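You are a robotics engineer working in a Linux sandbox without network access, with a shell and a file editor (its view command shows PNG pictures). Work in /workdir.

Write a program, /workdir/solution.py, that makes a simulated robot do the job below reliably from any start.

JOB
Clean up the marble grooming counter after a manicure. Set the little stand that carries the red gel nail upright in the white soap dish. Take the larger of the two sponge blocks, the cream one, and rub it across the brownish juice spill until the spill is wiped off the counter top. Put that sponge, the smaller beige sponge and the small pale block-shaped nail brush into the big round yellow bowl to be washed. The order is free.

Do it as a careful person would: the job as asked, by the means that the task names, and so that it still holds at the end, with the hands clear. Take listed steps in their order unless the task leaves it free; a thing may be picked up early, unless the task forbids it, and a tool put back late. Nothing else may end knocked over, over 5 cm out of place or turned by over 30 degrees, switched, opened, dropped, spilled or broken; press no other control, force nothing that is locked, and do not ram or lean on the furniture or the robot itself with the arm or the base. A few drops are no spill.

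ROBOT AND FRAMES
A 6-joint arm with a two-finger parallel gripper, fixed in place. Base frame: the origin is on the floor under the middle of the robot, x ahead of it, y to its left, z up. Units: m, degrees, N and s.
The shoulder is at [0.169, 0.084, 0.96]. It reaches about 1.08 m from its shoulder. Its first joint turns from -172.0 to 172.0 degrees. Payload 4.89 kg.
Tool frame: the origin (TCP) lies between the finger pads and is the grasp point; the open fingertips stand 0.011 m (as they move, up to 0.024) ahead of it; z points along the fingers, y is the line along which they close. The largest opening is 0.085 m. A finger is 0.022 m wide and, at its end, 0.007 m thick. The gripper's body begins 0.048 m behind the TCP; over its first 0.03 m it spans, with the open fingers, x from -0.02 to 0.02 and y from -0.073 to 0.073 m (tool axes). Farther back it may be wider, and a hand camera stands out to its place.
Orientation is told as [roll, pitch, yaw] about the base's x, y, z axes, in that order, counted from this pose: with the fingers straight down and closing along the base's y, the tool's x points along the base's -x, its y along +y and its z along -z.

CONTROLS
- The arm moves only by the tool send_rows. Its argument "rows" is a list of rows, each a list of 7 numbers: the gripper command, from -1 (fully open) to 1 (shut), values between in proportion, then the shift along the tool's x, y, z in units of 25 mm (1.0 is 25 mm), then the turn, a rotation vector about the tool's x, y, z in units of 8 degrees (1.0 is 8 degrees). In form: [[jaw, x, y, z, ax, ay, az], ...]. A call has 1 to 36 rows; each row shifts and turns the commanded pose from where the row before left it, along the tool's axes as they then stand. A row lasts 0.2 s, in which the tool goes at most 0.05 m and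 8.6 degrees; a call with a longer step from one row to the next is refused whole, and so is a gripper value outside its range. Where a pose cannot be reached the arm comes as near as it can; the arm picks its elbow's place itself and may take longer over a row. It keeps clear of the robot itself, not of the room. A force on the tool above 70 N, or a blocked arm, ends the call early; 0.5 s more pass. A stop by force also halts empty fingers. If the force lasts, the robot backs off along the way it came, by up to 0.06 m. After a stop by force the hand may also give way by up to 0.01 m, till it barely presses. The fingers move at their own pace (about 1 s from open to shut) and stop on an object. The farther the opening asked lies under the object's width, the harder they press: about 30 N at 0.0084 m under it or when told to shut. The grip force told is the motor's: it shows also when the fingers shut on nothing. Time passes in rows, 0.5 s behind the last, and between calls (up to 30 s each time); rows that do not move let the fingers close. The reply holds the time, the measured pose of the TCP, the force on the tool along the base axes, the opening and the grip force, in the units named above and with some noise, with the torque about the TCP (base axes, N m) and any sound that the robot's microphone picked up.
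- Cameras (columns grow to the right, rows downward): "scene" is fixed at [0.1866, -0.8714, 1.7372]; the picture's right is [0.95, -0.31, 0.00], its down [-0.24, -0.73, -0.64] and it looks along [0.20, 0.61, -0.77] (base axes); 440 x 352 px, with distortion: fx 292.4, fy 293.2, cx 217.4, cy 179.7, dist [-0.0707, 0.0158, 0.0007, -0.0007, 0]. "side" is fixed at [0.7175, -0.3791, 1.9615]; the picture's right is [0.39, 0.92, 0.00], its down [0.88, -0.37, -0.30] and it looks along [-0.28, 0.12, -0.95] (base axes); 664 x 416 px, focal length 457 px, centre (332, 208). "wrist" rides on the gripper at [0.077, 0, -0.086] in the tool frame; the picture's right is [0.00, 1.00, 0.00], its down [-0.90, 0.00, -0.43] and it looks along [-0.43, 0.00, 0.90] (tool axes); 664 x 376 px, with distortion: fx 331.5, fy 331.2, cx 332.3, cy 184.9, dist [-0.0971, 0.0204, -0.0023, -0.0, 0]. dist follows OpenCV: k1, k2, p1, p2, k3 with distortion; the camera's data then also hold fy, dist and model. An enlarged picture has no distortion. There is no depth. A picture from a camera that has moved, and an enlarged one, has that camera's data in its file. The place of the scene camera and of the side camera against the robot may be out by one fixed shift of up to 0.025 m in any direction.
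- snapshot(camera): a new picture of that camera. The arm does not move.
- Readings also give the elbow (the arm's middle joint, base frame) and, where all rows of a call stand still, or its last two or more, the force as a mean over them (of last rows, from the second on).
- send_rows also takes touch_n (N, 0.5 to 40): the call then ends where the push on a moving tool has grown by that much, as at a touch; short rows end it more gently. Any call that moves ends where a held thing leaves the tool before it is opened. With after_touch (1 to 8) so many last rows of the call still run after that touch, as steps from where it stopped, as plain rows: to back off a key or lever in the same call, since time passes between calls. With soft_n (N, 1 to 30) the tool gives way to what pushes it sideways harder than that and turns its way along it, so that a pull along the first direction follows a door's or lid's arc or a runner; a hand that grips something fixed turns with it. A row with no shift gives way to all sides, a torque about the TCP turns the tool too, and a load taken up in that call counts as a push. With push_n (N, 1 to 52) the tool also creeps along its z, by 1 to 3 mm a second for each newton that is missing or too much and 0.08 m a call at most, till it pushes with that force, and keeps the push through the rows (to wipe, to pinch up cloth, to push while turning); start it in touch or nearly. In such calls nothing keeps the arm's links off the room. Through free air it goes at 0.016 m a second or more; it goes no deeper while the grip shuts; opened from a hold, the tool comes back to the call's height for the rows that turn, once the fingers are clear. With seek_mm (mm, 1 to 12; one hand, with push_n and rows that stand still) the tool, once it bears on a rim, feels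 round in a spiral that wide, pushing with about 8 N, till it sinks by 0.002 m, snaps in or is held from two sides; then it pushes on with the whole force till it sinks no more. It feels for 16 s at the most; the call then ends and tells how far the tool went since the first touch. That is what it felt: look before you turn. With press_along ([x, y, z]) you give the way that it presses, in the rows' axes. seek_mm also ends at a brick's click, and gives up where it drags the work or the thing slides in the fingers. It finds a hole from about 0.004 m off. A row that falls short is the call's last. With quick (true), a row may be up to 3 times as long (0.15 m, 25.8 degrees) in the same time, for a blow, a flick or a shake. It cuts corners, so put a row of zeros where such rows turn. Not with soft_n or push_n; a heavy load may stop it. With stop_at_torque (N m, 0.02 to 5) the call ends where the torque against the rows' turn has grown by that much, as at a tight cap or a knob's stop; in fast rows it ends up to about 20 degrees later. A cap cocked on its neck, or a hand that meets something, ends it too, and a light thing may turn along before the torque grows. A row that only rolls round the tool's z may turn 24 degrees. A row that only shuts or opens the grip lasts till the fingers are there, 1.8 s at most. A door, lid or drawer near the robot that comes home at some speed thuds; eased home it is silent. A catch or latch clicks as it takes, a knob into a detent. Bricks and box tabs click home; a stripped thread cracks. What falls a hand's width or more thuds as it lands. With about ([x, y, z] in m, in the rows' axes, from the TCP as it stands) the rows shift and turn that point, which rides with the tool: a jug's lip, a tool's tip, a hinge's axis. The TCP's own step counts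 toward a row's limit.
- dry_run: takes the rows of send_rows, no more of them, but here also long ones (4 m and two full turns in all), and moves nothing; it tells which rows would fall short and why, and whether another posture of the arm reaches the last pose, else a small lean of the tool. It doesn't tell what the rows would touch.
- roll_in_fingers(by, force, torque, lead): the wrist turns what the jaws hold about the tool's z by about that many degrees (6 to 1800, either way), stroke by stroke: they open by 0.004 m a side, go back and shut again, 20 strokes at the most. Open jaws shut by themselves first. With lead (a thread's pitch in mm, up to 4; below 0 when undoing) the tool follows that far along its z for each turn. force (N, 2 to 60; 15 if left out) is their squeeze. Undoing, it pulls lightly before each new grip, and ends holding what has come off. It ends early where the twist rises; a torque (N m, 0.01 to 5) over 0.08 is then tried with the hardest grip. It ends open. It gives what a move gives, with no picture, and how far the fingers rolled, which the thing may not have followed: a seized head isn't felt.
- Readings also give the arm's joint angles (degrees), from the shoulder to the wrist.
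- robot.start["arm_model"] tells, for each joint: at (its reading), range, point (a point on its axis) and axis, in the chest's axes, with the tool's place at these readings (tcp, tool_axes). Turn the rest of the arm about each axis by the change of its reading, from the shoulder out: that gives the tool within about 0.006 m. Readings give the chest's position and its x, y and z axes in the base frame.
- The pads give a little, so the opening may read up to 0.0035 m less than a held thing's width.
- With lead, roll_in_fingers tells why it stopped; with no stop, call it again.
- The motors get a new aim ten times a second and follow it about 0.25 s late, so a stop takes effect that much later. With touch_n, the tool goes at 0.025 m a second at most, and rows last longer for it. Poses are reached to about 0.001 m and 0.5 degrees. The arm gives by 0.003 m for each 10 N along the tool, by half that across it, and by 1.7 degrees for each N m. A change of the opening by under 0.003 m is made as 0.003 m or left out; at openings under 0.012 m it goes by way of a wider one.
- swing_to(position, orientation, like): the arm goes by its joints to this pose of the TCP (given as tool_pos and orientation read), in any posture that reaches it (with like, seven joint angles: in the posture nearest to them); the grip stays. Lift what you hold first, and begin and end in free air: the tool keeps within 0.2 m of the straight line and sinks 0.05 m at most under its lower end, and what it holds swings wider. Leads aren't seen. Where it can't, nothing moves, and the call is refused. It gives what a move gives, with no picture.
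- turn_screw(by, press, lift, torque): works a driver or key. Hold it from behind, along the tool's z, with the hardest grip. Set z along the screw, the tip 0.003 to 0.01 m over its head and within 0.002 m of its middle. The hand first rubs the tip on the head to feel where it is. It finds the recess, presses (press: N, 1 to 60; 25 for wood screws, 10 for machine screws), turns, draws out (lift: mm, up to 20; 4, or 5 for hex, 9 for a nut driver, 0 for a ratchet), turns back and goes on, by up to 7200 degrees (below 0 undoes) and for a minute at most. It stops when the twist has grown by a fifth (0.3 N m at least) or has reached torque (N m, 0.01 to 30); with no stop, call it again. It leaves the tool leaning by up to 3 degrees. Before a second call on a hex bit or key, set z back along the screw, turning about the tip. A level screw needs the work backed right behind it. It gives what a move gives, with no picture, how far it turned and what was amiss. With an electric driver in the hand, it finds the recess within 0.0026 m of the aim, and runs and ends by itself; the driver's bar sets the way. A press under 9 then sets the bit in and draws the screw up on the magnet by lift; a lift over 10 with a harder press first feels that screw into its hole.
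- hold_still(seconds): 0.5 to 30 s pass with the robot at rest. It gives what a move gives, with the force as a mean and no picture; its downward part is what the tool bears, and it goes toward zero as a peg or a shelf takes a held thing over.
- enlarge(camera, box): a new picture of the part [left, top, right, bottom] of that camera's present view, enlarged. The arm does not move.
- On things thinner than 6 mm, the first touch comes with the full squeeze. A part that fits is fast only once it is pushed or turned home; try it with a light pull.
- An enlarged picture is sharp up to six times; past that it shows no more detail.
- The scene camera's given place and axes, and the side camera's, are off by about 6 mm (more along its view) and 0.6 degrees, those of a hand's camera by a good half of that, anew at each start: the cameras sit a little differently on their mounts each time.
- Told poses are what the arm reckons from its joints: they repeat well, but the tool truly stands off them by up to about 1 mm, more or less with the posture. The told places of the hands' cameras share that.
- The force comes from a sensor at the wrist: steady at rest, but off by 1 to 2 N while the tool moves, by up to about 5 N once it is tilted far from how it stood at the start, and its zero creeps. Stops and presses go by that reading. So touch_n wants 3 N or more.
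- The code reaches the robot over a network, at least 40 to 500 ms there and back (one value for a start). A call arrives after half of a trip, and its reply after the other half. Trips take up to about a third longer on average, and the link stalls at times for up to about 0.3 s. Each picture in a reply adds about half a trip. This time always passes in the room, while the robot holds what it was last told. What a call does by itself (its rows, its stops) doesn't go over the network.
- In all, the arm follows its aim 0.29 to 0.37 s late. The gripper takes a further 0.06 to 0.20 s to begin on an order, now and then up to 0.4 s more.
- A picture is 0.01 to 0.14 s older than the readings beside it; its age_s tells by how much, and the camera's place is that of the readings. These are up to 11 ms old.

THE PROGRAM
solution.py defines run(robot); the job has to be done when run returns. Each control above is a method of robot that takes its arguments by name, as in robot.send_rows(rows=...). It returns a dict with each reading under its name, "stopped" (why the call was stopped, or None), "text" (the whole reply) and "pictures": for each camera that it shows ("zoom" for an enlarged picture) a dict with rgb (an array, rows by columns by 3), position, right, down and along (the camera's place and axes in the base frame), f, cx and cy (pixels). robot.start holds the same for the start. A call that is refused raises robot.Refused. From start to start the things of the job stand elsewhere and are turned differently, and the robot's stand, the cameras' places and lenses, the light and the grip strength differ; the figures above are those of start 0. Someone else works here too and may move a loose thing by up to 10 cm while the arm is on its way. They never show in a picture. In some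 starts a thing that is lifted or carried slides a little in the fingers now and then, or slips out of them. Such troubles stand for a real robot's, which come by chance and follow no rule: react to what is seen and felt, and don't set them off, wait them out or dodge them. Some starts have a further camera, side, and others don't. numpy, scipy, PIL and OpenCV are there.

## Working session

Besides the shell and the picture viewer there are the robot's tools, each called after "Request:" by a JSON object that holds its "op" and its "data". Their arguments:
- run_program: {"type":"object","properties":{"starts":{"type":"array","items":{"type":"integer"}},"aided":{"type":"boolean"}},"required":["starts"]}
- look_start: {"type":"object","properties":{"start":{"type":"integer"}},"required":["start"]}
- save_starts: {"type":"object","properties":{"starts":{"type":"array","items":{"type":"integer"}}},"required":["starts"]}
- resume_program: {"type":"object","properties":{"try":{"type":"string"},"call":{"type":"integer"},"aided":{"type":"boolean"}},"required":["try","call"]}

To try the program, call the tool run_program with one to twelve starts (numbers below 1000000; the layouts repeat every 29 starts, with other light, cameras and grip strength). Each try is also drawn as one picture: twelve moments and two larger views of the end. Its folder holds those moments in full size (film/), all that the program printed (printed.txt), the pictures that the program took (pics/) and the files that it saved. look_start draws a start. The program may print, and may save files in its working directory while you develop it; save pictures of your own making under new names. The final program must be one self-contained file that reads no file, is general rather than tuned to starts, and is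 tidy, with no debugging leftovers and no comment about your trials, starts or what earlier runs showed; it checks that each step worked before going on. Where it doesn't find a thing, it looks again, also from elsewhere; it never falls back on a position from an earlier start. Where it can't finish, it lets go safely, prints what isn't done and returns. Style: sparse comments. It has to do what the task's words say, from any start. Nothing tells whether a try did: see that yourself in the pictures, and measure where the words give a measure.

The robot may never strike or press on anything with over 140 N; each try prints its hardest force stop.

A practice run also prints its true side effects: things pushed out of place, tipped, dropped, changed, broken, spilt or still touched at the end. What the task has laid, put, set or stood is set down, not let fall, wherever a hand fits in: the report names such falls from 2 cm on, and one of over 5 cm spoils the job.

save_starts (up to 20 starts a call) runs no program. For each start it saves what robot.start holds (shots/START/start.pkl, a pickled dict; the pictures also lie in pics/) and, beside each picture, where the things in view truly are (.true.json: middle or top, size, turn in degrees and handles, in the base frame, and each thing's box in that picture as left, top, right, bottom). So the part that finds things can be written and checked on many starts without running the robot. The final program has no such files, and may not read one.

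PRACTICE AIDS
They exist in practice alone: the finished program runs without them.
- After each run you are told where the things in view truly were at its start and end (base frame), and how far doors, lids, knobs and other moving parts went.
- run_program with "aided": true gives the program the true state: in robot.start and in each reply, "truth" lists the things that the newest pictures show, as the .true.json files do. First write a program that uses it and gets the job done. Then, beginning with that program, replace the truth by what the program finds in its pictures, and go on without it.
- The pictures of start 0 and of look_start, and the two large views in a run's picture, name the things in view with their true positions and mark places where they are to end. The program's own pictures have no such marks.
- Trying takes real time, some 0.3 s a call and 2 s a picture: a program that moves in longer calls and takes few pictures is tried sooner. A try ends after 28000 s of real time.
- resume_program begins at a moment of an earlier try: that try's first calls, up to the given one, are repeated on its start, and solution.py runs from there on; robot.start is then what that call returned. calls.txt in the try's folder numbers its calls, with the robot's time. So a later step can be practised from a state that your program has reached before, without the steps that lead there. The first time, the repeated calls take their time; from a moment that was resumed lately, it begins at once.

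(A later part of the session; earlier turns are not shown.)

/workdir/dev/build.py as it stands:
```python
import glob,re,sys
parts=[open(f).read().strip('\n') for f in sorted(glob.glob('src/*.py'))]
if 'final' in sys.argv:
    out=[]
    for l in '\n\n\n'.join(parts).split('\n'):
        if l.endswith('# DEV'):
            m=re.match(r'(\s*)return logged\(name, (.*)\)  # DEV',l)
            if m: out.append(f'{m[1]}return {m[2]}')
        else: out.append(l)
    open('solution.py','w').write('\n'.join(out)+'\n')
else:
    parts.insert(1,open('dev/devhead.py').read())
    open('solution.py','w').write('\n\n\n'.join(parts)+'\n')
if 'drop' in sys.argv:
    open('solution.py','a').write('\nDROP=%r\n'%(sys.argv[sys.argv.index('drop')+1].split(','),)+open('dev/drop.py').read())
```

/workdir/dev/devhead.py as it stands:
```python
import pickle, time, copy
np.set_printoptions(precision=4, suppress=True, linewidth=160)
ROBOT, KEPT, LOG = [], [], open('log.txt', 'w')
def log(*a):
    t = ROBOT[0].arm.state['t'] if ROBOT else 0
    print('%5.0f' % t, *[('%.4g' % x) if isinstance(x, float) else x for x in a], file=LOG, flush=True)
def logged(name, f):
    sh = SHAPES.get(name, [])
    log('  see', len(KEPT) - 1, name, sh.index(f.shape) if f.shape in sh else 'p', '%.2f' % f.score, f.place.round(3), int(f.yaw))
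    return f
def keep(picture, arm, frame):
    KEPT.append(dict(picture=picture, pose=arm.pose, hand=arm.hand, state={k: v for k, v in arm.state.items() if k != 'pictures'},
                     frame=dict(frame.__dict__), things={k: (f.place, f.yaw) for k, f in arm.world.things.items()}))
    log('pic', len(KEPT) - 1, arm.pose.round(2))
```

Request:
{"op": "run_program", "data": {"starts": [20,21,22,23,24,25,26,27,28,1004]}}

```text
start 20: the program ran to its end; ended at 406 s after 229 calls; force stops 0; side effects: none; picture: runs/020_start20/film.png
truly, at the start (base frame, m): gel nail stand middle [0.518, -0.198, 0.856], turned 174.0 degrees; soap dish top [0.234, -0.559, 0.845], turned -45.0 degrees; face sponge middle [0.531, -0.742, 0.855]; spinbowl top [0.75, -0.113, 0.844], turned -45.0 degrees; makeup sponge middle [0.495, -0.353, 0.854]; nail brush middle [0.46, -0.43, 0.846], turned -74.0 degrees; soap dish middle [0.234, -0.559, 0.863], turned -45.0 degrees; hair dryer switch middle [0.21, -0.761, 0.882], turned to -0.0 degrees (shut 0.0, open 50.0); hair dryer middle [0.254, -0.727, 0.882], turned 175.0 degrees
truly, at the end (base frame, m): gel nail stand middle [0.231, -0.559, 0.86], turned 177.0 degrees; soap dish top [0.234, -0.559, 0.845], turned -45.0 degrees; face sponge middle [0.777, -0.121, 0.859]; spinbowl top [0.75, -0.113, 0.844], turned -45.0 degrees; makeup sponge middle [0.71, -0.135, 0.858]; nail brush middle [0.731, -0.082, 0.85], turned -95.0 degrees; soap dish middle [0.234, -0.559, 0.863], turned -45.0 degrees; hair dryer middle [0.254, -0.727, 0.882], turned 175.0 degrees; hair dryer switch middle [0.21, -0.761, 0.882], turned to -0.0 degrees (shut 0.0, open 50.0); flosser hose middle [0.519, -0.646,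 0.918]; flosser wand middle [0.541, -0.569, 1.056], turned -135.0 degrees; flosser dial middle [0.559, -0.545, 0.89], turned to 0.0 degrees (shut 0.0, open 180.0); water flosser middle [0.608, -0.594, 0.929], turned -135.0 degrees; hairbrush middle [0.044, -0.722, 0.86], turned -130.0 degrees; creams drawer middle [0.235, -0.711, 0.65], slid to 0.0 (shut 0.0, open 0.343); demister switch middle [0.591, -0.774, 1.125], turned to -0.0 degrees (shut 0.0, open 50.0)
truly, parts that move: hair dryer switch turns from 0 (shut) to 50 (open) degrees: -0 at the start, -0 to -0 on the way, -0 at the end; flosser dial turns from 0 (shut) to 180 (open) degrees: 0 at the start, 0 to 0 on the way, 0 at the end; demister switch turns from 0 (shut) to 50 (open) degrees: -0 at the start, -0 to -0 on the way, -0 at the end; nail lamp button slides from 0 (shut) to 3 (open) mm: -0 at the start, -0 to -0 on the way, -0 at the end; roller heater switch turns from 0 (shut) to 50 (open) degrees: -0 at the start, -0 to -0 on the way, -0 at the end; roller heater lid turns from 0 (shut) to 105 (open) degrees: -0 at the start, -0 to -0 on the way, -0 at the end; wax warmer lid turns from 0 (shut) to 105 (open) degrees: -0 at the start, -0 to -0 on the way, -0 at the end; wax warmer dial turns from 0 (shut) to 180 (open) degrees: 0 at the start, 0 to 0 on the way, 0 at the end
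brush: it slipped out of the fingers
small sponge: the bowl stands elsewhere
All done.

start 21: the program ran to its end; ended at 463 s after 225 calls; force stops 0; side effects: none; picture: runs/020_start21/film.png
truly, at the start (base frame, m): gel nail stand middle [0.507, -0.043, 0.856], turned 73.0 degrees; soap dish top [0.092, -0.488, 0.845], turned -45.0 degrees; face sponge middle [0.389, -0.672, 0.855]; spinbowl top [0.608, -0.042, 0.844], turned -45.0 degrees; makeup sponge middle [0.354, -0.283, 0.854]; nail brush middle [0.393, -0.435, 0.846], turned 117.0 degrees
truly, at the end (base frame, m): gel nail stand middle [0.091, -0.489, 0.86], turned 135.0 degrees; soap dish top [0.092, -0.488, 0.845], turned -45.0 degrees; face sponge middle [0.635, -0.041, 0.859]; spinbowl top [0.609, -0.043, 0.844], turned -45.0 degrees; makeup sponge middle [0.576, -0.075, 0.858]; nail brush middle [0.579, -0.012, 0.85], turned 103.0 degrees; soap dish middle [0.092, -0.488, 0.863], turned -45.0 degrees; hair dryer middle [0.113, -0.656, 0.882], turned 175.0 degrees; hair dryer switch middle [0.069, -0.69, 0.882], turned to -0.0 degrees (shut 0.0, open 50.0); flosser hose middle [0.377, -0.576, 0.918]; hairbrush middle [-0.098, -0.651, 0.86], turned -130.0 degrees; flosser wand middle [0.4, -0.498, 1.056], turned -135.0 degrees; flosser dial middle [0.418, -0.474, 0.89], turned to 0.0 degrees (shut 0.0, open 180.0); water flosser middle [0.467, -0.523, 0.929], turned -135.0 degrees; creams drawer middle [0.094, -0.64, 0.65], slid to 0.0 (shut 0.0, open 0.343); hair dryer cord middle [0.104, -0.878, 0.855]
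truly, parts that move: flosser dial turns from 0 (shut) to 180 (open) degrees: 0 at the start, 0 to 0 on the way, 0 at the end; demister switch turns from 0 (shut) to 50 (open) degrees: -0 at the start, -0 to -0 on the way, -0 at the end; nail lamp button slides from 0 (shut) to 3 (open) mm: -0 at the start, -0 to -0 on the way, -0 at the end; third brown hair serum pump slides from 0 (shut) to 13 (open) mm: -0 at the start, -0 to -0 on the way, -0 at the end; hair dryer switch turns from 0 (shut) to 50 (open) degrees: -0 at the start, -0 to -0 on the way, -0 at the end; roller heater switch turns from 0 (shut) to 50 (open) degrees: -0 at the start, -0 to -0 on the way, -0 at the end; roller heater lid turns from 0 (shut) to 105 (open) degrees: -0 at the start, -0 to -0 on the way, -0 at the end; towel warmer dial turns from 0 (shut) to 180 (open) degrees: 0 at the start, 0 to 0 on the way, 0 at the end
small sponge: the bowl stands elsewhere
All done.

start 22: the program ran to its end; ended at 532 s after 303 calls; force stops 0; side effects: flosspick on the floor; picture: runs/020_start22/film.png
truly, at the start (base frame, m): gel nail stand middle [0.851, -0.16, 0.856], turned -115.0 degrees; soap dish top [0.269, -0.523, 0.845], turned -45.0 degrees; face sponge middle [0.566, -0.707, 0.855]; spinbowl top [0.782, -0.073, 0.844], turned -44.0 degrees; makeup sponge middle [0.53, -0.318, 0.854]; nail brush middle [0.448, -0.303, 0.846], turned -115.0 degrees
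truly, at the end (base frame, m): gel nail stand middle [0.268, -0.525, 0.86], turned 156.0 degrees; soap dish top [0.269, -0.523, 0.845], turned -45.0 degrees; face sponge middle [0.789, -0.051, 0.859]; spinbowl top [0.782, -0.075, 0.844], turned -44.0 degrees; makeup sponge middle [0.782, -0.118, 0.858]; nail brush middle [0.137, -0.624, 0.006], turned 124.0 degrees; soap dish middle [0.269, -0.523, 0.863], turned -45.0 degrees; hair dryer middle [0.29, -0.691, 0.882], turned 175.0 degrees; hair dryer switch middle [0.245, -0.726, 0.882], turned to -0.0 degrees (shut 0.0, open 50.0); flosser hose middle [0.554, -0.611, 0.918]; flosser wand middle [0.577, -0.534, 1.056], turned -135.0 degrees; flosser dial middle [0.595, -0.509, 0.89], turned to 0.0 degrees (shut 0.0, open 180.0); water flosser middle [0.644, -0.558, 0.929], turned -135.0 degrees; hairbrush middle [0.079, -0.686, 0.86], turned -130.0 degrees; creams drawer middle [0.271, -0.676, 0.65], slid to 0.0 (shut 0.0, open 0.343); water flosser plug middle [0.678, -0.72, 0.97], turned -135.0 degrees
truly, parts that move: flosser dial turns from 0 (shut) to 180 (open) degrees: 0 at the start, 0 to 0 on the way, 0 at the end; demister switch turns from 0 (shut) to 50 (open) degrees: -0 at the start, -0 to -0 on the way, -0 at the end; nail lamp button slides from 0 (shut) to 3 (open) mm: -0 at the start, -0 to -0 on the way, -0 at the end; hair dryer switch turns from 0 (shut) to 50 (open) degrees: -0 at the start, -0 to -0 on the way, -0 at the end; roller heater switch turns from 0 (shut) to 50 (open) degrees: -0 at the start, -0 to -0 on the way, -0 at the end; roller heater lid turns from 0 (shut) to 105 (open) degrees: -0 at the start, -0 to -0 on the way, -0 at the end; towel warmer dial turns from 0 (shut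) to 180 (open) degrees: 0 at the start, 0 to 0 on the way, 0 at the end; towel warmer door turns from 0 (shut) to 105 (open) degrees: 0 at the start, 0 to 0 on the way, 0 at the end
brush: it slipped out of the fingers
stand: it slipped out of the fingers
All done.

start 23: the program ran to its end; ended at 343 s after 193 calls; force stops 0; side effects: none; picture: runs/020_start23/film.png
truly, at the start (base frame, m): gel nail stand middle [0.584, -0.294, 0.856], turned -106.0 degrees; soap dish top [0.269, -0.452, 0.845], turned -45.0 degrees; face sponge middle [0.566, -0.636, 0.855]; spinbowl top [0.785, -0.007, 0.844], turned -45.0 degrees; makeup sponge middle [0.53, -0.247, 0.854]; nail brush middle [0.569, -0.428, 0.846], turned -138.0 degrees; soap dish middle [0.269, -0.452, 0.863], turned -45.0 degrees; hair dryer switch middle [0.245, -0.655, 0.882], turned to -0.0 degrees (shut 0.0, open 50.0); hairbrush middle [0.079, -0.616, 0.86], turned -130.0 degrees
truly, at the end (base frame, m): gel nail stand middle [0.268, -0.451, 0.86], turned -102.0 degrees; soap dish top [0.269, -0.452, 0.845], turned -45.0 degrees; face sponge middle [0.813, 0.001, 0.859]; spinbowl top [0.785, -0.007, 0.844], turned -45.0 degrees; makeup sponge middle [0.746, -0.032, 0.858]; nail brush middle [0.755, 0.024, 0.85], turned -135.0 degrees; soap dish middle [0.269, -0.452, 0.863], turned -45.0 degrees; hair dryer middle [0.289, -0.621, 0.882], turned 175.0 degrees; hair dryer switch middle [0.245, -0.655, 0.882], turned to -0.0 degrees (shut 0.0, open 50.0); flosser hose middle [0.554, -0.54, 0.918]; flosser wand middle [0.577, -0.463, 1.056], turned -135.0 degrees; flosser dial middle [0.595, -0.439, 0.89], turned to 0.0 degrees (shut 0.0, open 180.0); water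 flosser middle [0.644, -0.488, 0.929], turned -135.0 degrees; hairbrush middle [0.079, -0.616, 0.86], turned -130.0 degrees; creams drawer middle [0.271, -0.605, 0.65], slid to 0.0 (shut 0.0, open 0.343); water flosser cord middle [0.67, -0.613, 0.869]
truly, parts that move: hair dryer switch turns from 0 (shut) to 50 (open) degrees: -0 at the start, -0 to -0 on the way, -0 at the end; demister switch turns from 0 (shut) to 50 (open) degrees: -0 at the start, -0 to -0 on the way, -0 at the end; flosser dial turns from 0 (shut) to 180 (open) degrees: 0 at the start, 0 to 0 on the way, 0 at the end; nail lamp button slides from 0 (shut) to 3 (open) mm: -0 at the start, -0 to -0 on the way, -0 at the end; roller heater lid turns from 0 (shut) to 105 (open) degrees: -0 at the start, -0 to -0 on the way, -0 at the end; roller heater switch turns from 0 (shut) to 50 (open) degrees: -0 at the start, -0 to -0 on the way, -0 at the end; wax warmer lid turns from 0 (shut) to 105 (open) degrees: -0 at the start, -0 to -0 on the way, -0 at the end; wax warmer dial turns from 0 (shut) to 180 (open) degrees: 0 at the start, 0 to 0 on the way, 0 at the end
All done.

start 24: the program ran to its end; ended at 428 s after 237 calls; force stops 0; side effects: none; picture: runs/020_start24/film.png
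truly, at the start (base frame, m): gel nail stand middle [0.811, -0.173, 0.856], turned 24.0 degrees; soap dish top [0.198, -0.523, 0.845], turned -45.0 degrees; face sponge middle [0.495, -0.707, 0.855]; spinbowl top [0.714, -0.077, 0.844], turned -45.0 degrees; makeup sponge middle [0.46, -0.318, 0.854]; nail brush middle [0.47, -0.411, 0.846], turned 28.0 degrees; flosser wand middle [0.506, -0.534, 1.056], turned -135.0 degrees; nail lamp button middle [0.679, -0.367, 0.932], slid to -0.0 (shut 0.0, open 0.003); flosser dial middle [0.524, -0.509, 0.89], turned to 0.0 degrees (shut 0.0, open 180.0); gel nail stand middle [0.523, -0.212, 0.856], turned -123.0 degrees; water flosser middle [0.573, -0.558, 0.929], turned -135.0 degrees; flosser hose middle [0.483, -0.611, 0.918]
truly, at the end (base frame, m): gel nail stand middle [0.197, -0.526, 0.86], turned -27.0 degrees; soap dish top [0.198, -0.523, 0.845], turned -45.0 degrees; face sponge middle [0.707, -0.054, 0.859]; spinbowl top [0.714, -0.078, 0.844], turned -45.0 degrees; makeup sponge middle [0.694, -0.12, 0.858]; nail brush middle [0.747, -0.099, 0.85], turned 5.0 degrees; soap dish middle [0.198, -0.523, 0.863], turned -45.0 degrees; hair dryer middle [0.219, -0.691, 0.882], turned 175.0 degrees; hair dryer switch middle [0.175, -0.726, 0.882], turned to -0.0 degrees (shut 0.0, open 50.0); flosser hose middle [0.483, -0.611, 0.918]; flosser wand middle [0.506, -0.534, 1.056], turned -135.0 degrees; flosser dial middle [0.524, -0.509, 0.89], turned to 0.0 degrees (shut 0.0, open 180.0); hairbrush middle [0.008, -0.686, 0.86], turned -130.0 degrees; water flosser middle [0.573, -0.558, 0.929], turned -135.0 degrees; hair dryer cord middle [0.21, -0.913, 0.855]; demister switch middle [0.555, -0.739, 1.125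], turned to -0.0 degrees (shut 0.0, open 50.0)
truly, parts that move: nail lamp button slides from 0 (shut) to 3 (open) mm: -0 at the start, -0 to -0 on the way, -0 at the end; flosser dial turns from 0 (shut) to 180 (open) degrees: 0 at the start, 0 to 0 on the way, 0 at the end; demister switch turns from 0 (shut) to 50 (open) degrees: -0 at the start, -0 to -0 on the way, -0 at the end; third brown hair serum pump slides from 0 (shut) to 13 (open) mm: -0 at the start, -0 to -0 on the way, -0 at the end; hair dryer switch turns from 0 (shut) to 50 (open) degrees: -0 at the start, -0 to -0 on the way, -0 at the end; roller heater switch turns from 0 (shut) to 50 (open) degrees: -0 at the start, -0 to -0 on the way, -0 at the end; roller heater lid turns from 0 (shut) to 105 (open) degrees: -0 at the start, -0 to -0 on the way, -0 at the end; towel warmer dial turns from 0 (shut) to 180 (open) degrees: 0 at the start, 0 to 0 on the way, 0 at the end
brush: it slipped out of the fingers
All done.

start 25: the program ran to its end; ended at 389 s after 212 calls; force stops 0; side effects: none; picture: runs/020_start25/film.png
truly, at the start (base frame, m): gel nail stand middle [0.803, -0.128, 0.856], turned 132.0 degrees; soap dish top [0.233, -0.488, 0.845], turned -45.0 degrees; face sponge middle [0.53, -0.672, 0.855]; spinbowl top [0.75, -0.042, 0.844], turned -45.0 degrees; makeup sponge middle [0.495, -0.283, 0.854]; nail brush middle [0.528, -0.443, 0.846], turned 133.0 degrees
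truly, at the end (base frame, m): gel nail stand middle [0.232, -0.488, 0.86], turned 75.0 degrees; soap dish top [0.233, -0.488, 0.845], turned -45.0 degrees; face sponge middle [0.773, -0.067, 0.859]; spinbowl top [0.75, -0.042, 0.844], turned -45.0 degrees; makeup sponge middle [0.711, -0.032, 0.858]; nail brush middle [0.743, -0.007, 0.85], turned 135.0 degrees; soap dish middle [0.233, -0.488, 0.863], turned -45.0 degrees; hair dryer middle [0.254, -0.656, 0.882], turned 175.0 degrees; hair dryer switch middle [0.21, -0.69, 0.882], turned to -0.0 degrees (shut 0.0, open 50.0); hairbrush middle [0.043, -0.651, 0.86], turned -130.0 degrees; flosser hose middle [0.518, -0.576, 0.918]; flosser wand middle [0.541, -0.499, 1.056], turned -135.0 degrees; flosser dial middle [0.559, -0.474, 0.89], turned to 0.0 degrees (shut 0.0, open 180.0); creams drawer middle [0.235, -0.64, 0.65], slid to 0.0 (shut 0.0, open 0.343); water flosser middle [0.608, -0.523, 0.929], turned -135.0 degrees
truly, parts that move: flosser dial turns from 0 (shut) to 180 (open) degrees: 0 at the start, 0 to 0 on the way, 0 at the end; demister switch turns from 0 (shut) to 50 (open) degrees: -0 at the start, -0 to -0 on the way, -0 at the end; nail lamp button slides from 0 (shut) to 3 (open) mm: -0 at the start, -0 to -0 on the way, -0 at the end; hair dryer switch turns from 0 (shut) to 50 (open) degrees: -0 at the start, -0 to -0 on the way, -0 at the end; roller heater switch turns from 0 (shut) to 50 (open) degrees: -0 at the start, -0 to -0 on the way, -0 at the end; roller heater lid turns from 0 (shut) to 105 (open) degrees: -0 at the start, -0 to -0 on the way, -0 at the end; towel warmer dial turns from 0 (shut) to 180 (open) degrees: 0 at the start, 0 to 0 on the way, 0 at the end; towel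 warmer door turns from 0 (shut) to 105 (open) degrees: 0 at the start, 0 to 0 on the way, 0 at the end
All done.

start 26: the program ran to its end; ended at 376 s after 198 calls; force stops 0; side effects: none; picture: runs/020_start26/film.png
truly, at the start (base frame, m): gel nail stand middle [0.765, 0.036, 0.856], turned 51.0 degrees; soap dish top [0.34, -0.452, 0.845], turned -45.0 degrees; face sponge middle [0.637, -0.636, 0.855]; spinbowl top [0.856, -0.007, 0.844], turned -45.0 degrees; makeup sponge middle [0.601, -0.247, 0.854]; nail brush middle [0.513, -0.272, 0.846], turned -171.0 degrees; soap dish middle [0.34, -0.452, 0.863], turned -45.0 degrees; hairbrush middle [0.15, -0.616, 0.86], turned -130.0 degrees; hair dryer switch middle [0.316, -0.655, 0.882], turned to -0.0 degrees (shut 0.0, open 50.0)
truly, at the end (base frame, m): gel nail stand middle [0.341, -0.454, 0.86], turned -135.0 degrees; soap dish top [0.34, -0.452, 0.845], turned -45.0 degrees; face sponge middle [0.882, -0.009, 0.859]; spinbowl top [0.856, -0.007, 0.844], turned -45.0 degrees; makeup sponge middle [0.815, -0.029, 0.858]; nail brush middle [0.824, 0.012, 0.85], turned -174.0 degrees; soap dish middle [0.34, -0.452, 0.863], turned -45.0 degrees; hair dryer middle [0.36, -0.621, 0.882], turned 175.0 degrees; hair dryer switch middle [0.316, -0.655, 0.882], turned to -0.0 degrees (shut 0.0, open 50.0); flosser hose middle [0.625, -0.54, 0.918]; flosser wand middle [0.647, -0.463, 1.056], turned -135.0 degrees; flosser dial middle [0.665, -0.439, 0.89], turned to 0.0 degrees (shut 0.0, open 180.0); hairbrush middle [0.15, -0.616, 0.86], turned -130.0 degrees; water flosser middle [0.714, -0.488, 0.929], turned -135.0 degrees; creams drawer middle [0.341, -0.605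, 0.65], slid to 0.0 (shut 0.0, open 0.343); hair dryer cord middle [0.351, -0.842, 0.855]
truly, parts that move: hair dryer switch turns from 0 (shut) to 50 (open) degrees: -0 at the start, -0 to -0 on the way, -0 at the end; demister switch turns from 0 (shut) to 50 (open) degrees: -0 at the start, -0 to -0 on the way, -0 at the end; flosser dial turns from 0 (shut) to 180 (open) degrees: 0 at the start, 0 to 0 on the way, 0 at the end; nail lamp button slides from 0 (shut) to 3 (open) mm: -0 at the start, -0 to -0 on the way, -0 at the end; roller heater switch turns from 0 (shut) to 50 (open) degrees: -0 at the start, -0 to -0 on the way, -0 at the end; roller heater lid turns from 0 (shut) to 105 (open) degrees: -0 at the start, -0 to -0 on the way, -0 at the end; curlers drawer slides from 0 (shut) to 343 (open) mm: 0 at the start, 0 to 0 on the way, 0 at the end; creams drawer slides from 0 (shut) to 343 (open) mm: 0 at the start, 0 to 0 on the way, 0 at the end
All done.

start 27: the program ran to its end; ended at 856 s after 203 calls; force stops 0; side effects: none; picture: runs/020_start27/film.png
truly, at the start (base frame, m): gel nail stand middle [0.766, -0.136, 0.856], turned -85.0 degrees; soap dish top [0.304, -0.488, 0.845], turned -45.0 degrees; face sponge middle [0.601, -0.672, 0.855]; spinbowl top [0.82, -0.042, 0.844], turned -45.0 degrees; makeup sponge middle [0.566, -0.283, 0.854]; nail brush middle [0.662, -0.048, 0.846], turned 100.0 degrees
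truly, at the end (base frame, m): gel nail stand middle [0.766, -0.136, 0.856], turned -85.0 degrees; soap dish top [0.304, -0.488, 0.845], turned -45.0 degrees; face sponge middle [0.601, -0.672, 0.855]; spinbowl top [0.821, -0.042, 0.844], turned -45.0 degrees; makeup sponge middle [0.566, -0.283, 0.854]; nail brush middle [0.779, -0.051, 0.85], turned 145.0 degrees; drip bowl middle [0.821, -0.042, 0.884], turned -45.0 degrees; roller heater switch middle [0.965, -0.13, 0.863], turned to -0.0 degrees (shut 0.0, open 50.0); nail lamp button middle [0.793, -0.346, 0.932], slid to -0.0 (shut 0.0, open 0.003); roller heater lid middle [1.061, -0.141, 0.934], turned to -0.0 degrees (shut 0.0, open 105.0); gel nail stand middle [0.629, -0.177, 0.856], turned -123.0 degrees; heated roller middle [0.969, 0.064, 0.871], turned -45.0 degrees; nail lamp middle [0.808, -0.318, 0.884], turned -136.0 degrees; roller heater middle [1.054, -0.134, 0.87], turned -135.0 degrees; heated roller middle [1.004, 0.128, 0.871], turned -45.0 degrees; heated roller middle [0.962, 0.17, 0.871], turned -45.0 degrees
truly, parts that move: hair dryer switch turns from 0 (shut) to 50 (open) degrees: -0 at the start, -0 to -0 on the way, -0 at the end; flosser dial turns from 0 (shut) to 180 (open) degrees: 0 at the start, 0 to 0 on the way, 0 at the end; nail lamp button slides from 0 (shut) to 3 (open) mm: -0 at the start, -0 to -0 on the way, -0 at the end; roller heater lid turns from 0 (shut) to 105 (open) degrees: -0 at the start, -0 to -0 on the way, -0 at the end; roller heater switch turns from 0 (shut) to 50 (open) degrees: -0 at the start, -0 to -0 on the way, -0 at the end; wax warmer lid turns from 0 (shut) to 105 (open) degrees: -0 at the start, -0 to -0 on the way, -0 at the end; wax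 warmer dial turns from 0 (shut) to 180 (open) degrees: 0 at the start, 0 to 0 on the way, 0 at the end; nails drawer slides from 0 (shut) to 343 (open) mm: 0 at the start, 0 to 0 on the way, 0 at the end
brush: it did not come to rest in its place
Not done, or not seen to be: the small sponge is not in the bowl; the stand with the red nail is not upright in the dish; the spill is not wiped off; the large sponge is not in the bowl.

start 28: the program ran to its end; ended at 440 s after 217 calls; force stops 0; side effects: none; picture: runs/020_start28/film.png
truly, at the start (base frame, m): gel nail stand middle [0.825, -0.176, 0.856], turned -1.0 degrees; soap dish top [0.198, -0.594, 0.845], turned -45.0 degrees; face sponge middle [0.495, -0.778, 0.855]; spinbowl top [0.711, -0.139, 0.844], turned -36.0 degrees; makeup sponge middle [0.46, -0.389, 0.854]; nail brush middle [0.749, -0.286, 0.846], turned 140.0 degrees; soap dish middle [0.198, -0.594, 0.863], turned -45.0 degrees
truly, at the end (base frame, m): gel nail stand middle [0.196, -0.596, 0.86], turned 0.0 degrees; soap dish top [0.198, -0.594, 0.845], turned -45.0 degrees; face sponge middle [0.69, -0.126, 0.859]; spinbowl top [0.711, -0.139, 0.844], turned -36.0 degrees; makeup sponge middle [0.736, -0.179, 0.858]; nail brush middle [0.743, -0.112, 0.85], turned 130.0 degrees; soap dish middle [0.198, -0.594, 0.863], turned -45.0 degrees; hair dryer middle [0.219, -0.762, 0.882], turned 175.0 degrees; hair dryer switch middle [0.175, -0.796, 0.882], turned to -0.0 degrees (shut 0.0, open 50.0); flosser hose middle [0.483, -0.682, 0.918]; flosser wand middle [0.506, -0.604, 1.056], turned -135.0 degrees; flosser dial middle [0.524, -0.58, 0.89], turned to 0.0 degrees (shut 0.0, open 180.0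); hairbrush middle [0.008, -0.757, 0.86], turned -130.0 degrees; water flosser middle [0.573, -0.629, 0.929], turned -135.0 degrees; creams drawer middle [0.2, -0.746, 0.65], slid to 0.0 (shut 0.0, open 0.343); demister switch middle [0.555, -0.809, 1.125], turned to -0.0 degrees (shut 0.0, open 50.0)
truly, parts that move: flosser dial turns from 0 (shut) to 180 (open) degrees: 0 at the start, 0 to 0 on the way, 0 at the end; demister switch turns from 0 (shut) to 50 (open) degrees: -0 at the start, -0 to -0 on the way, -0 at the end; nail lamp button slides from 0 (shut) to 3 (open) mm: -0 at the start, -0 to -0 on the way, -0 at the end; third brown hair serum pump slides from 0 (shut) to 13 (open) mm: -0 at the start, -0 to -0 on the way, -0 at the end; hair dryer switch turns from 0 (shut) to 50 (open) degrees: -0 at the start, -0 to -0 on the way, -0 at the end; roller heater switch turns from 0 (shut) to 50 (open) degrees: -0 at the start, -0 to -0 on the way, -0 at the end; roller heater lid turns from 0 (shut) to 105 (open) degrees: -0 at the start, -0 to -0 on the way, -0 at the end; towel warmer dial turns from 0 (shut) to 180 (open) degrees: 0 at the start, 0 to 0 on the way, 0 at the end
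All done.

start 1004: the program ran to its end; ended at 353 s after 196 calls; force stops 0; side effects: none; picture: runs/020_start1004/film.png
truly, at the start (base frame, m): gel nail stand middle [0.538, -0.114, 0.856], turned -3.0 degrees; soap dish top [0.127, -0.452, 0.845], turned -45.0 degrees; face sponge middle [0.425, -0.636, 0.855]; spinbowl top [0.643, -0.007, 0.844], turned -45.0 degrees; makeup sponge middle [0.389, -0.247, 0.854]; nail brush middle [0.422, -0.362, 0.846], turned -73.0 degrees; soap dish middle [0.127, -0.452, 0.863], turned -45.0 degrees; hair dryer switch middle [0.104, -0.655, 0.882], turned to -0.0 degrees (shut 0.0, open 50.0); hair dryer middle [0.148, -0.621, 0.882], turned 175.0 degrees; hairbrush middle [-0.062, -0.616, 0.86], turned -130.0 degrees; flosser wand middle [0.435, -0.463, 1.056], turned -135.0 degrees; hair serum dispenser middle [0.344, -0.767, 1.349], turned -149.0 degrees; flosser hose middle [0.413, -0.54, 0.918]
truly, at the end (base frame, m): gel nail stand middle [0.125, -0.454, 0.86], turned -33.0 degrees; soap dish top [0.127, -0.452, 0.845], turned -45.0 degrees; face sponge middle [0.656, -0.031, 0.859]; spinbowl top [0.644, -0.008, 0.844], turned -45.0 degrees; makeup sponge middle [0.608, 0.015, 0.858]; nail brush middle [0.645, 0.034, 0.85], turned -56.0 degrees; soap dish middle [0.127, -0.452, 0.863], turned -45.0 degrees; hair dryer middle [0.148, -0.621, 0.882], turned 175.0 degrees; flosser hose middle [0.413, -0.54, 0.918]; hairbrush middle [-0.062, -0.616, 0.86], turned -130.0 degrees; flosser wand middle [0.435, -0.463, 1.056], turned -135.0 degrees; flosser dial middle [0.453, -0.439, 0.89], turned to 0.0 degrees (shut 0.0, open 180.0); water flosser middle [0.502, -0.488, 0.929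], turned -135.0 degrees; creams drawer middle [0.129, -0.605, 0.65], slid to 0.0 (shut 0.0, open 0.343); hair dryer cord middle [0.139, -0.842, 0.855]; demister switch middle [0.485, -0.668, 1.125], turned to -0.0 degrees (shut 0.0, open 50.0)
truly, parts that move: hair dryer switch turns from 0 (shut) to 50 (open) degrees: -0 at the start, -0 to -0 on the way, -0 at the end; demister switch turns from 0 (shut) to 50 (open) degrees: -0 at the start, -0 to -0 on the way, -0 at the end; flosser dial turns from 0 (shut) to 180 (open) degrees: 0 at the start, 0 to 0 on the way, 0 at the end; nail lamp button slides from 0 (shut) to 3 (open) mm: -0 at the start, -0 to -0 on the way, -0 at the end; third brown hair serum pump slides from 0 (shut) to 13 (open) mm: -0 at the start, -0 to -0 on the way, -0 at the end; roller heater switch turns from 0 (shut) to 50 (open) degrees: -0 at the start, -0 to -0 on the way, -0 at the end; roller heater lid turns from 0 (shut) to 105 (open) degrees: -0 at the start, -0 to -0 on the way, -0 at the end; towel warmer door turns from 0 (shut) to 105 (open) degrees: 0 at the start, 0 to 0 on the way, 0 at the end
All done.
```

```bash
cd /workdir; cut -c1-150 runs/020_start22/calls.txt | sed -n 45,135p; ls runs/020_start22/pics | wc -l
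```

```text
45 88.4 s snapshot
46 89.3 s dry_run
47 91.5 s send_rows
48 91.7 s snapshot
49 94.5 s send_rows
50 94.7 s dry_run
51 101.7 s send_rows
52 101.9 s dry_run
53 102.0 s snapshot
54 103.7 s send_rows
55 107.8 s send_rows
56 109.2 s send_rows
57 110.7 s send_rows
58 113.3 s send_rows
59 114.4 s dry_run
60 116.4 s send_rows
61 116.6 s dry_run
62 117.8 s send_rows
63 118.0 s snapshot
64 118.3 s dry_run
65 120.5 s send_rows
66 120.7 s snapshot
67 121.2 s dry_run
68 123.0 s send_rows
69 123.1 s snapshot
70 123.7 s dry_run
71 125.3 s send_rows
72 125.4 s snapshot
73 126.4 s dry_run
74 128.6 s send_rows
75 128.8 s snapshot
76 129.6 s dry_run
77 132.2 s send_rows
78 132.3 s snapshot
79 133.4 s dry_run
80 135.0 s send_rows
81 135.1 s snapshot
82 136.1 s dry_run
83 139.5 s send_rows
84 139.6 s snapshot
85 141.1 s dry_run
86 143.3 s send_rows
87 143.4 s snapshot
88 144.0 s dry_run
89 146.4 s send_rows
90 146.5 s snapshot
91 147.3 s dry_run
92 149.5 s send_rows
93 149.6 s snapshot
94 150.6 s dry_run
95 154.6 s send_rows
96 154.8 s snapshot
97 156.3 s dry_run
98 159.8 s send_rows
99 159.9 s snapshot
100 160.5 s dry_run
101 163.1 s send_rows
102 163.2 s snapshot
103 164.2 s dry_run
104 168.8 s send_rows
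105 168.9 s snapshot
106 169.7 s dry_run
107 174.7 s send_rows
108 174.9 s snapshot
109 176.2 s dry_run
110 179.2 s send_rows
111 179.3 s snapshot
112 180.0 s dry_run
113 184.8 s send_rows
114 184.9 s snapshot
115 185.9 s dry_run
116 191.3 s send_rows
117 191.4 s snapshot
118 192.8 s dry_run
119 196.0 s send_rows
120 196.1 s snapshot
121 196.6 s dry_run
122 200.2 s send_rows
123 200.3 s snapshot
124 201.1 s dry_run
125 206.9 s send_rows
126 207.0 s snapshot
127 207.6 s dry_run
128 215.3 s send_rows
129 215.5 s snapshot
130 216.2 s dry_run
131 224.2 s send_rows
132 225.8 s send_rows
133 225.9 s snapshot
134 226.5 s dry_run
135 231.3 s send_rows
166
```

View /workdir/runs/020_start22/film.png

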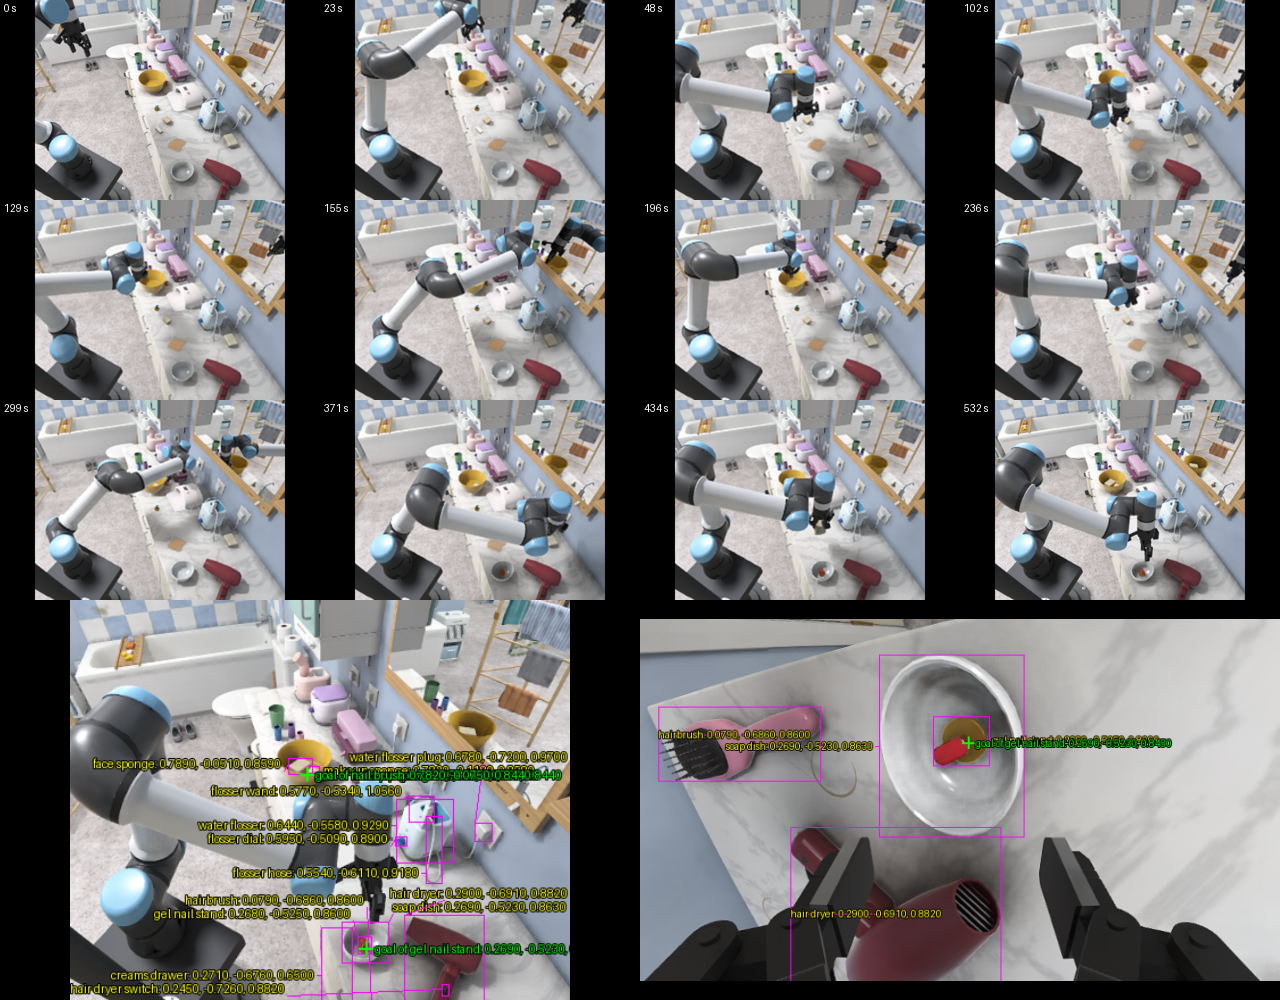

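View /workdir/runs/020_start27/film.png

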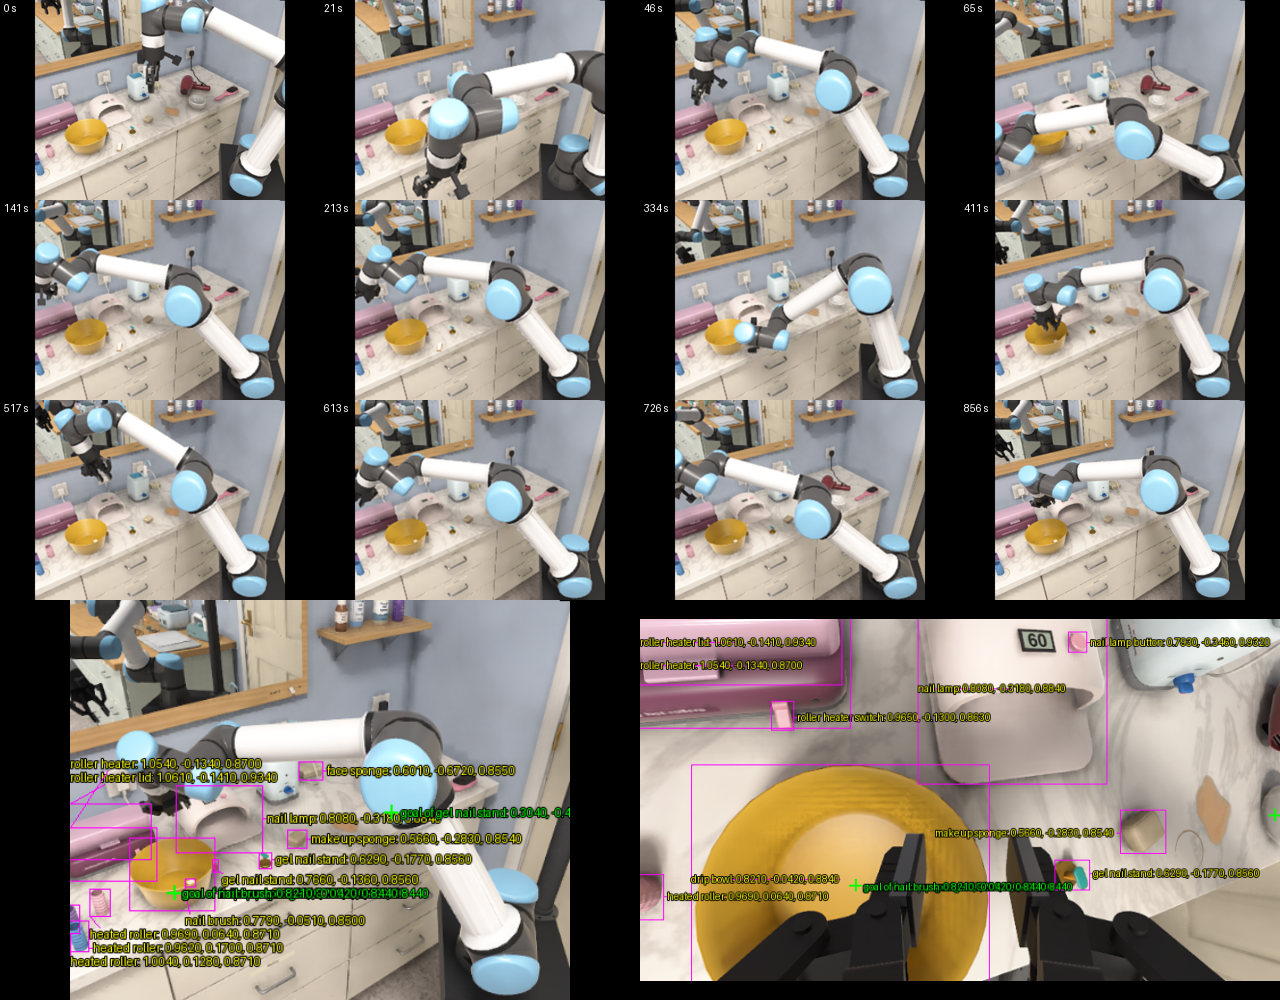

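```bash
cd /workdir; cp solution.py dev/final_v4.py; python dev/build.py; ls runs/020_start22/pics | sed -n 1,12p; ls runs/020_start22/pics | grep png | sed -n 14,45p | tr '\n' ' '; cat runs/020_start22/pics/$(ls runs/020_start22/pics | grep json | sed -n 20p)
```

```text
000_scene.json
000_scene.png
000_side.json
000_side.png
000_wrist.json
000_wrist.png
004_wrist.json
004_wrist.png
007_wrist.json
007_wrist.png
011_wrist.json
011_wrist.png
039_wrist.png 043_wrist.png 046_wrist.png 050_wrist.png 054_wrist.png 057_wrist.png 064_wrist.png 076_wrist.png 080_wrist.png 083_wrist.png 086_wrist.png 090_wrist.png 093_wrist.png 096_wrist.png 100_wrist.png 104_wrist.png 107_wrist.png 110_wrist.png 114_wrist.png 117_wrist.png 121_wrist.png 124_wrist.png 128_wrist.png 131_wrist.png 135_wrist.png 138_wrist.png 142_wrist.png 145_wrist.png 149_wrist.png 152_wrist.png 157_wrist.png 160_wrist.png {"position": [0.4788, -0.2329, 1.0213], "right": [0.9113, -0.4118, -0.0014], "down": [-0.3715, -0.8238, 0.4283], "along": [-0.1776, -0.3897, -0.9037], "f": 331.5, "cx": 332.3, "cy": 184.9, "fy": 331.2, "dist": [-0.0971, 0.0204, -0.0023, -0.0, 0], "model": "radial", "age_s": 0.019}
```

Request:
{"op": "run_program", "data": {"starts": [22,27]}}

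```text
start 22: the program ran to its end; ended at 373 s after 198 calls; force stops 0; side effects: none; picture: runs/021_start22/film.png
truly, at the start (base frame, m): gel nail stand middle [0.851, -0.16, 0.856], turned -115.0 degrees; soap dish top [0.269, -0.523, 0.845], turned -45.0 degrees; face sponge middle [0.566, -0.707, 0.855]; spinbowl top [0.782, -0.073, 0.844], turned -44.0 degrees; makeup sponge middle [0.53, -0.318, 0.854]; nail brush middle [0.448, -0.303, 0.846], turned -115.0 degrees
truly, at the end (base frame, m): gel nail stand middle [0.268, -0.525, 0.86], turned 168.0 degrees; soap dish top [0.269, -0.523, 0.845], turned -45.0 degrees; face sponge middle [0.757, -0.068, 0.859]; spinbowl top [0.782, -0.073, 0.844], turned -44.0 degrees; makeup sponge middle [0.81, -0.112, 0.858]; nail brush middle [0.816, -0.056, 0.85], turned -114.0 degrees; soap dish middle [0.269, -0.523, 0.863], turned -45.0 degrees; hair dryer middle [0.29, -0.691, 0.882], turned 175.0 degrees; hair dryer switch middle [0.245, -0.726, 0.882], turned to -0.0 degrees (shut 0.0, open 50.0); flosser hose middle [0.554, -0.611, 0.918]; flosser wand middle [0.577, -0.534, 1.056], turned -135.0 degrees; flosser dial middle [0.595, -0.509, 0.89], turned to 0.0 degrees (shut 0.0, open 180.0); water flosser middle [0.644, -0.558, 0.929], turned -135.0 degrees; hairbrush middle [0.079, -0.686, 0.86], turned -130.0 degrees; creams drawer middle [0.271, -0.676, 0.65], slid to 0.0 (shut 0.0, open 0.343); demister switch middle [0.626, -0.739, 1.125], turned to -0.0 degrees (shut 0.0, open 50.0)
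truly, parts that move: flosser dial turns from 0 (shut) to 180 (open) degrees: 0 at the start, 0 to 0 on the way, 0 at the end; demister switch turns from 0 (shut) to 50 (open) degrees: -0 at the start, -0 to -0 on the way, -0 at the end; nail lamp button slides from 0 (shut) to 3 (open) mm: -0 at the start, -0 to -0 on the way, -0 at the end; hair dryer switch turns from 0 (shut) to 50 (open) degrees: -0 at the start, -0 to -0 on the way, -0 at the end; roller heater switch turns from 0 (shut) to 50 (open) degrees: -0 at the start, -0 to -0 on the way, -0 at the end; roller heater lid turns from 0 (shut) to 105 (open) degrees: -0 at the start, -0 to -0 on the way, -0 at the end; towel warmer dial turns from 0 (shut) to 180 (open) degrees: 0 at the start, 0 to 0 on the way, 0 at the end; towel warmer door turns from 0 (shut) to 105 (open) degrees: 0 at the start, 0 to 0 on the way, 0 at the end
All done.

start 27: the program ran to its end; ended at 138 s after 84 calls; force stops 0; side effects: none; picture: runs/021_start27/film.png
truly, at the start (base frame, m): gel nail stand middle [0.766, -0.136, 0.856], turned -85.0 degrees; soap dish top [0.304, -0.488, 0.845], turned -45.0 degrees; face sponge middle [0.601, -0.672, 0.855]; spinbowl top [0.82, -0.042, 0.844], turned -45.0 degrees; makeup sponge middle [0.566, -0.283, 0.854]; nail brush middle [0.662, -0.048, 0.846], turned 100.0 degrees
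truly, at the end (base frame, m): gel nail stand middle [0.766, -0.136, 0.856], turned -85.0 degrees; soap dish top [0.304, -0.488, 0.845], turned -45.0 degrees; face sponge middle [0.601, -0.672, 0.855]; spinbowl top [0.82, -0.042, 0.844], turned -45.0 degrees; makeup sponge middle [0.566, -0.283, 0.854]; nail brush middle [0.662, -0.048, 0.846], turned 100.0 degrees; demister switch middle [0.661, -0.703, 1.125], turned to -0.0 degrees (shut 0.0, open 50.0); hair dryer middle [0.325, -0.656, 0.882], turned 175.0 degrees; flosser hose middle [0.589, -0.576, 0.918]; hair dryer switch middle [0.281, -0.69, 0.882], turned to -0.0 degrees (shut 0.0, open 50.0); water flosser plug middle [0.713, -0.684, 0.97], turned -135.0 degrees; flosser wand middle [0.612, -0.498, 1.056], turned -135.0 degrees; hair serum dispenser middle [0.521, -0.803, 1.349], turned -149.0 degrees; hair dryer cord middle [0.316, -0.878, 0.855]; hair dryer plug middle [0.381, -1.017, 0.97], turned -135.0 degrees; skin toner bottle middle [0.48, -0.868, 1.374], turned -143.0 degrees
truly, parts that move: hair dryer switch turns from 0 (shut) to 50 (open) degrees: -0 at the start, -0 to -0 on the way, -0 at the end; roller heater lid turns from 0 (shut) to 105 (open) degrees: -0 at the start, -0 to -0 on the way, -0 at the end; roller heater switch turns from 0 (shut) to 50 (open) degrees: -0 at the start, -0 to -0 on the way, -0 at the end; wax warmer lid turns from 0 (shut) to 105 (open) degrees: -0 at the start, -0 to -0 on the way, -0 at the end; wax warmer dial turns from 0 (shut) to 180 (open) degrees: 0 at the start, 0 to 0 on the way, 0 at the end; nails drawer slides from 0 (shut) to 343 (open) mm: 0 at the start, 0 to 0 on the way, 0 at the end; facial steamer switch turns from 0 (shut) to 50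 (open) degrees: -0 at the start, -0 to -0 on the way, -0 at the end; flosser dial turns from 0 (shut) to 180 (open) degrees: 0 at the start, 0 to 0 on the way, 0 at the end
Cannot go on: the arm was stopped
Not done, or not seen to be: the nail brush is not in the bowl; the small sponge is not in the bowl; the stand with the red nail is not upright in the dish; the spill is not wiped off; the large sponge is not in the bowl.
```

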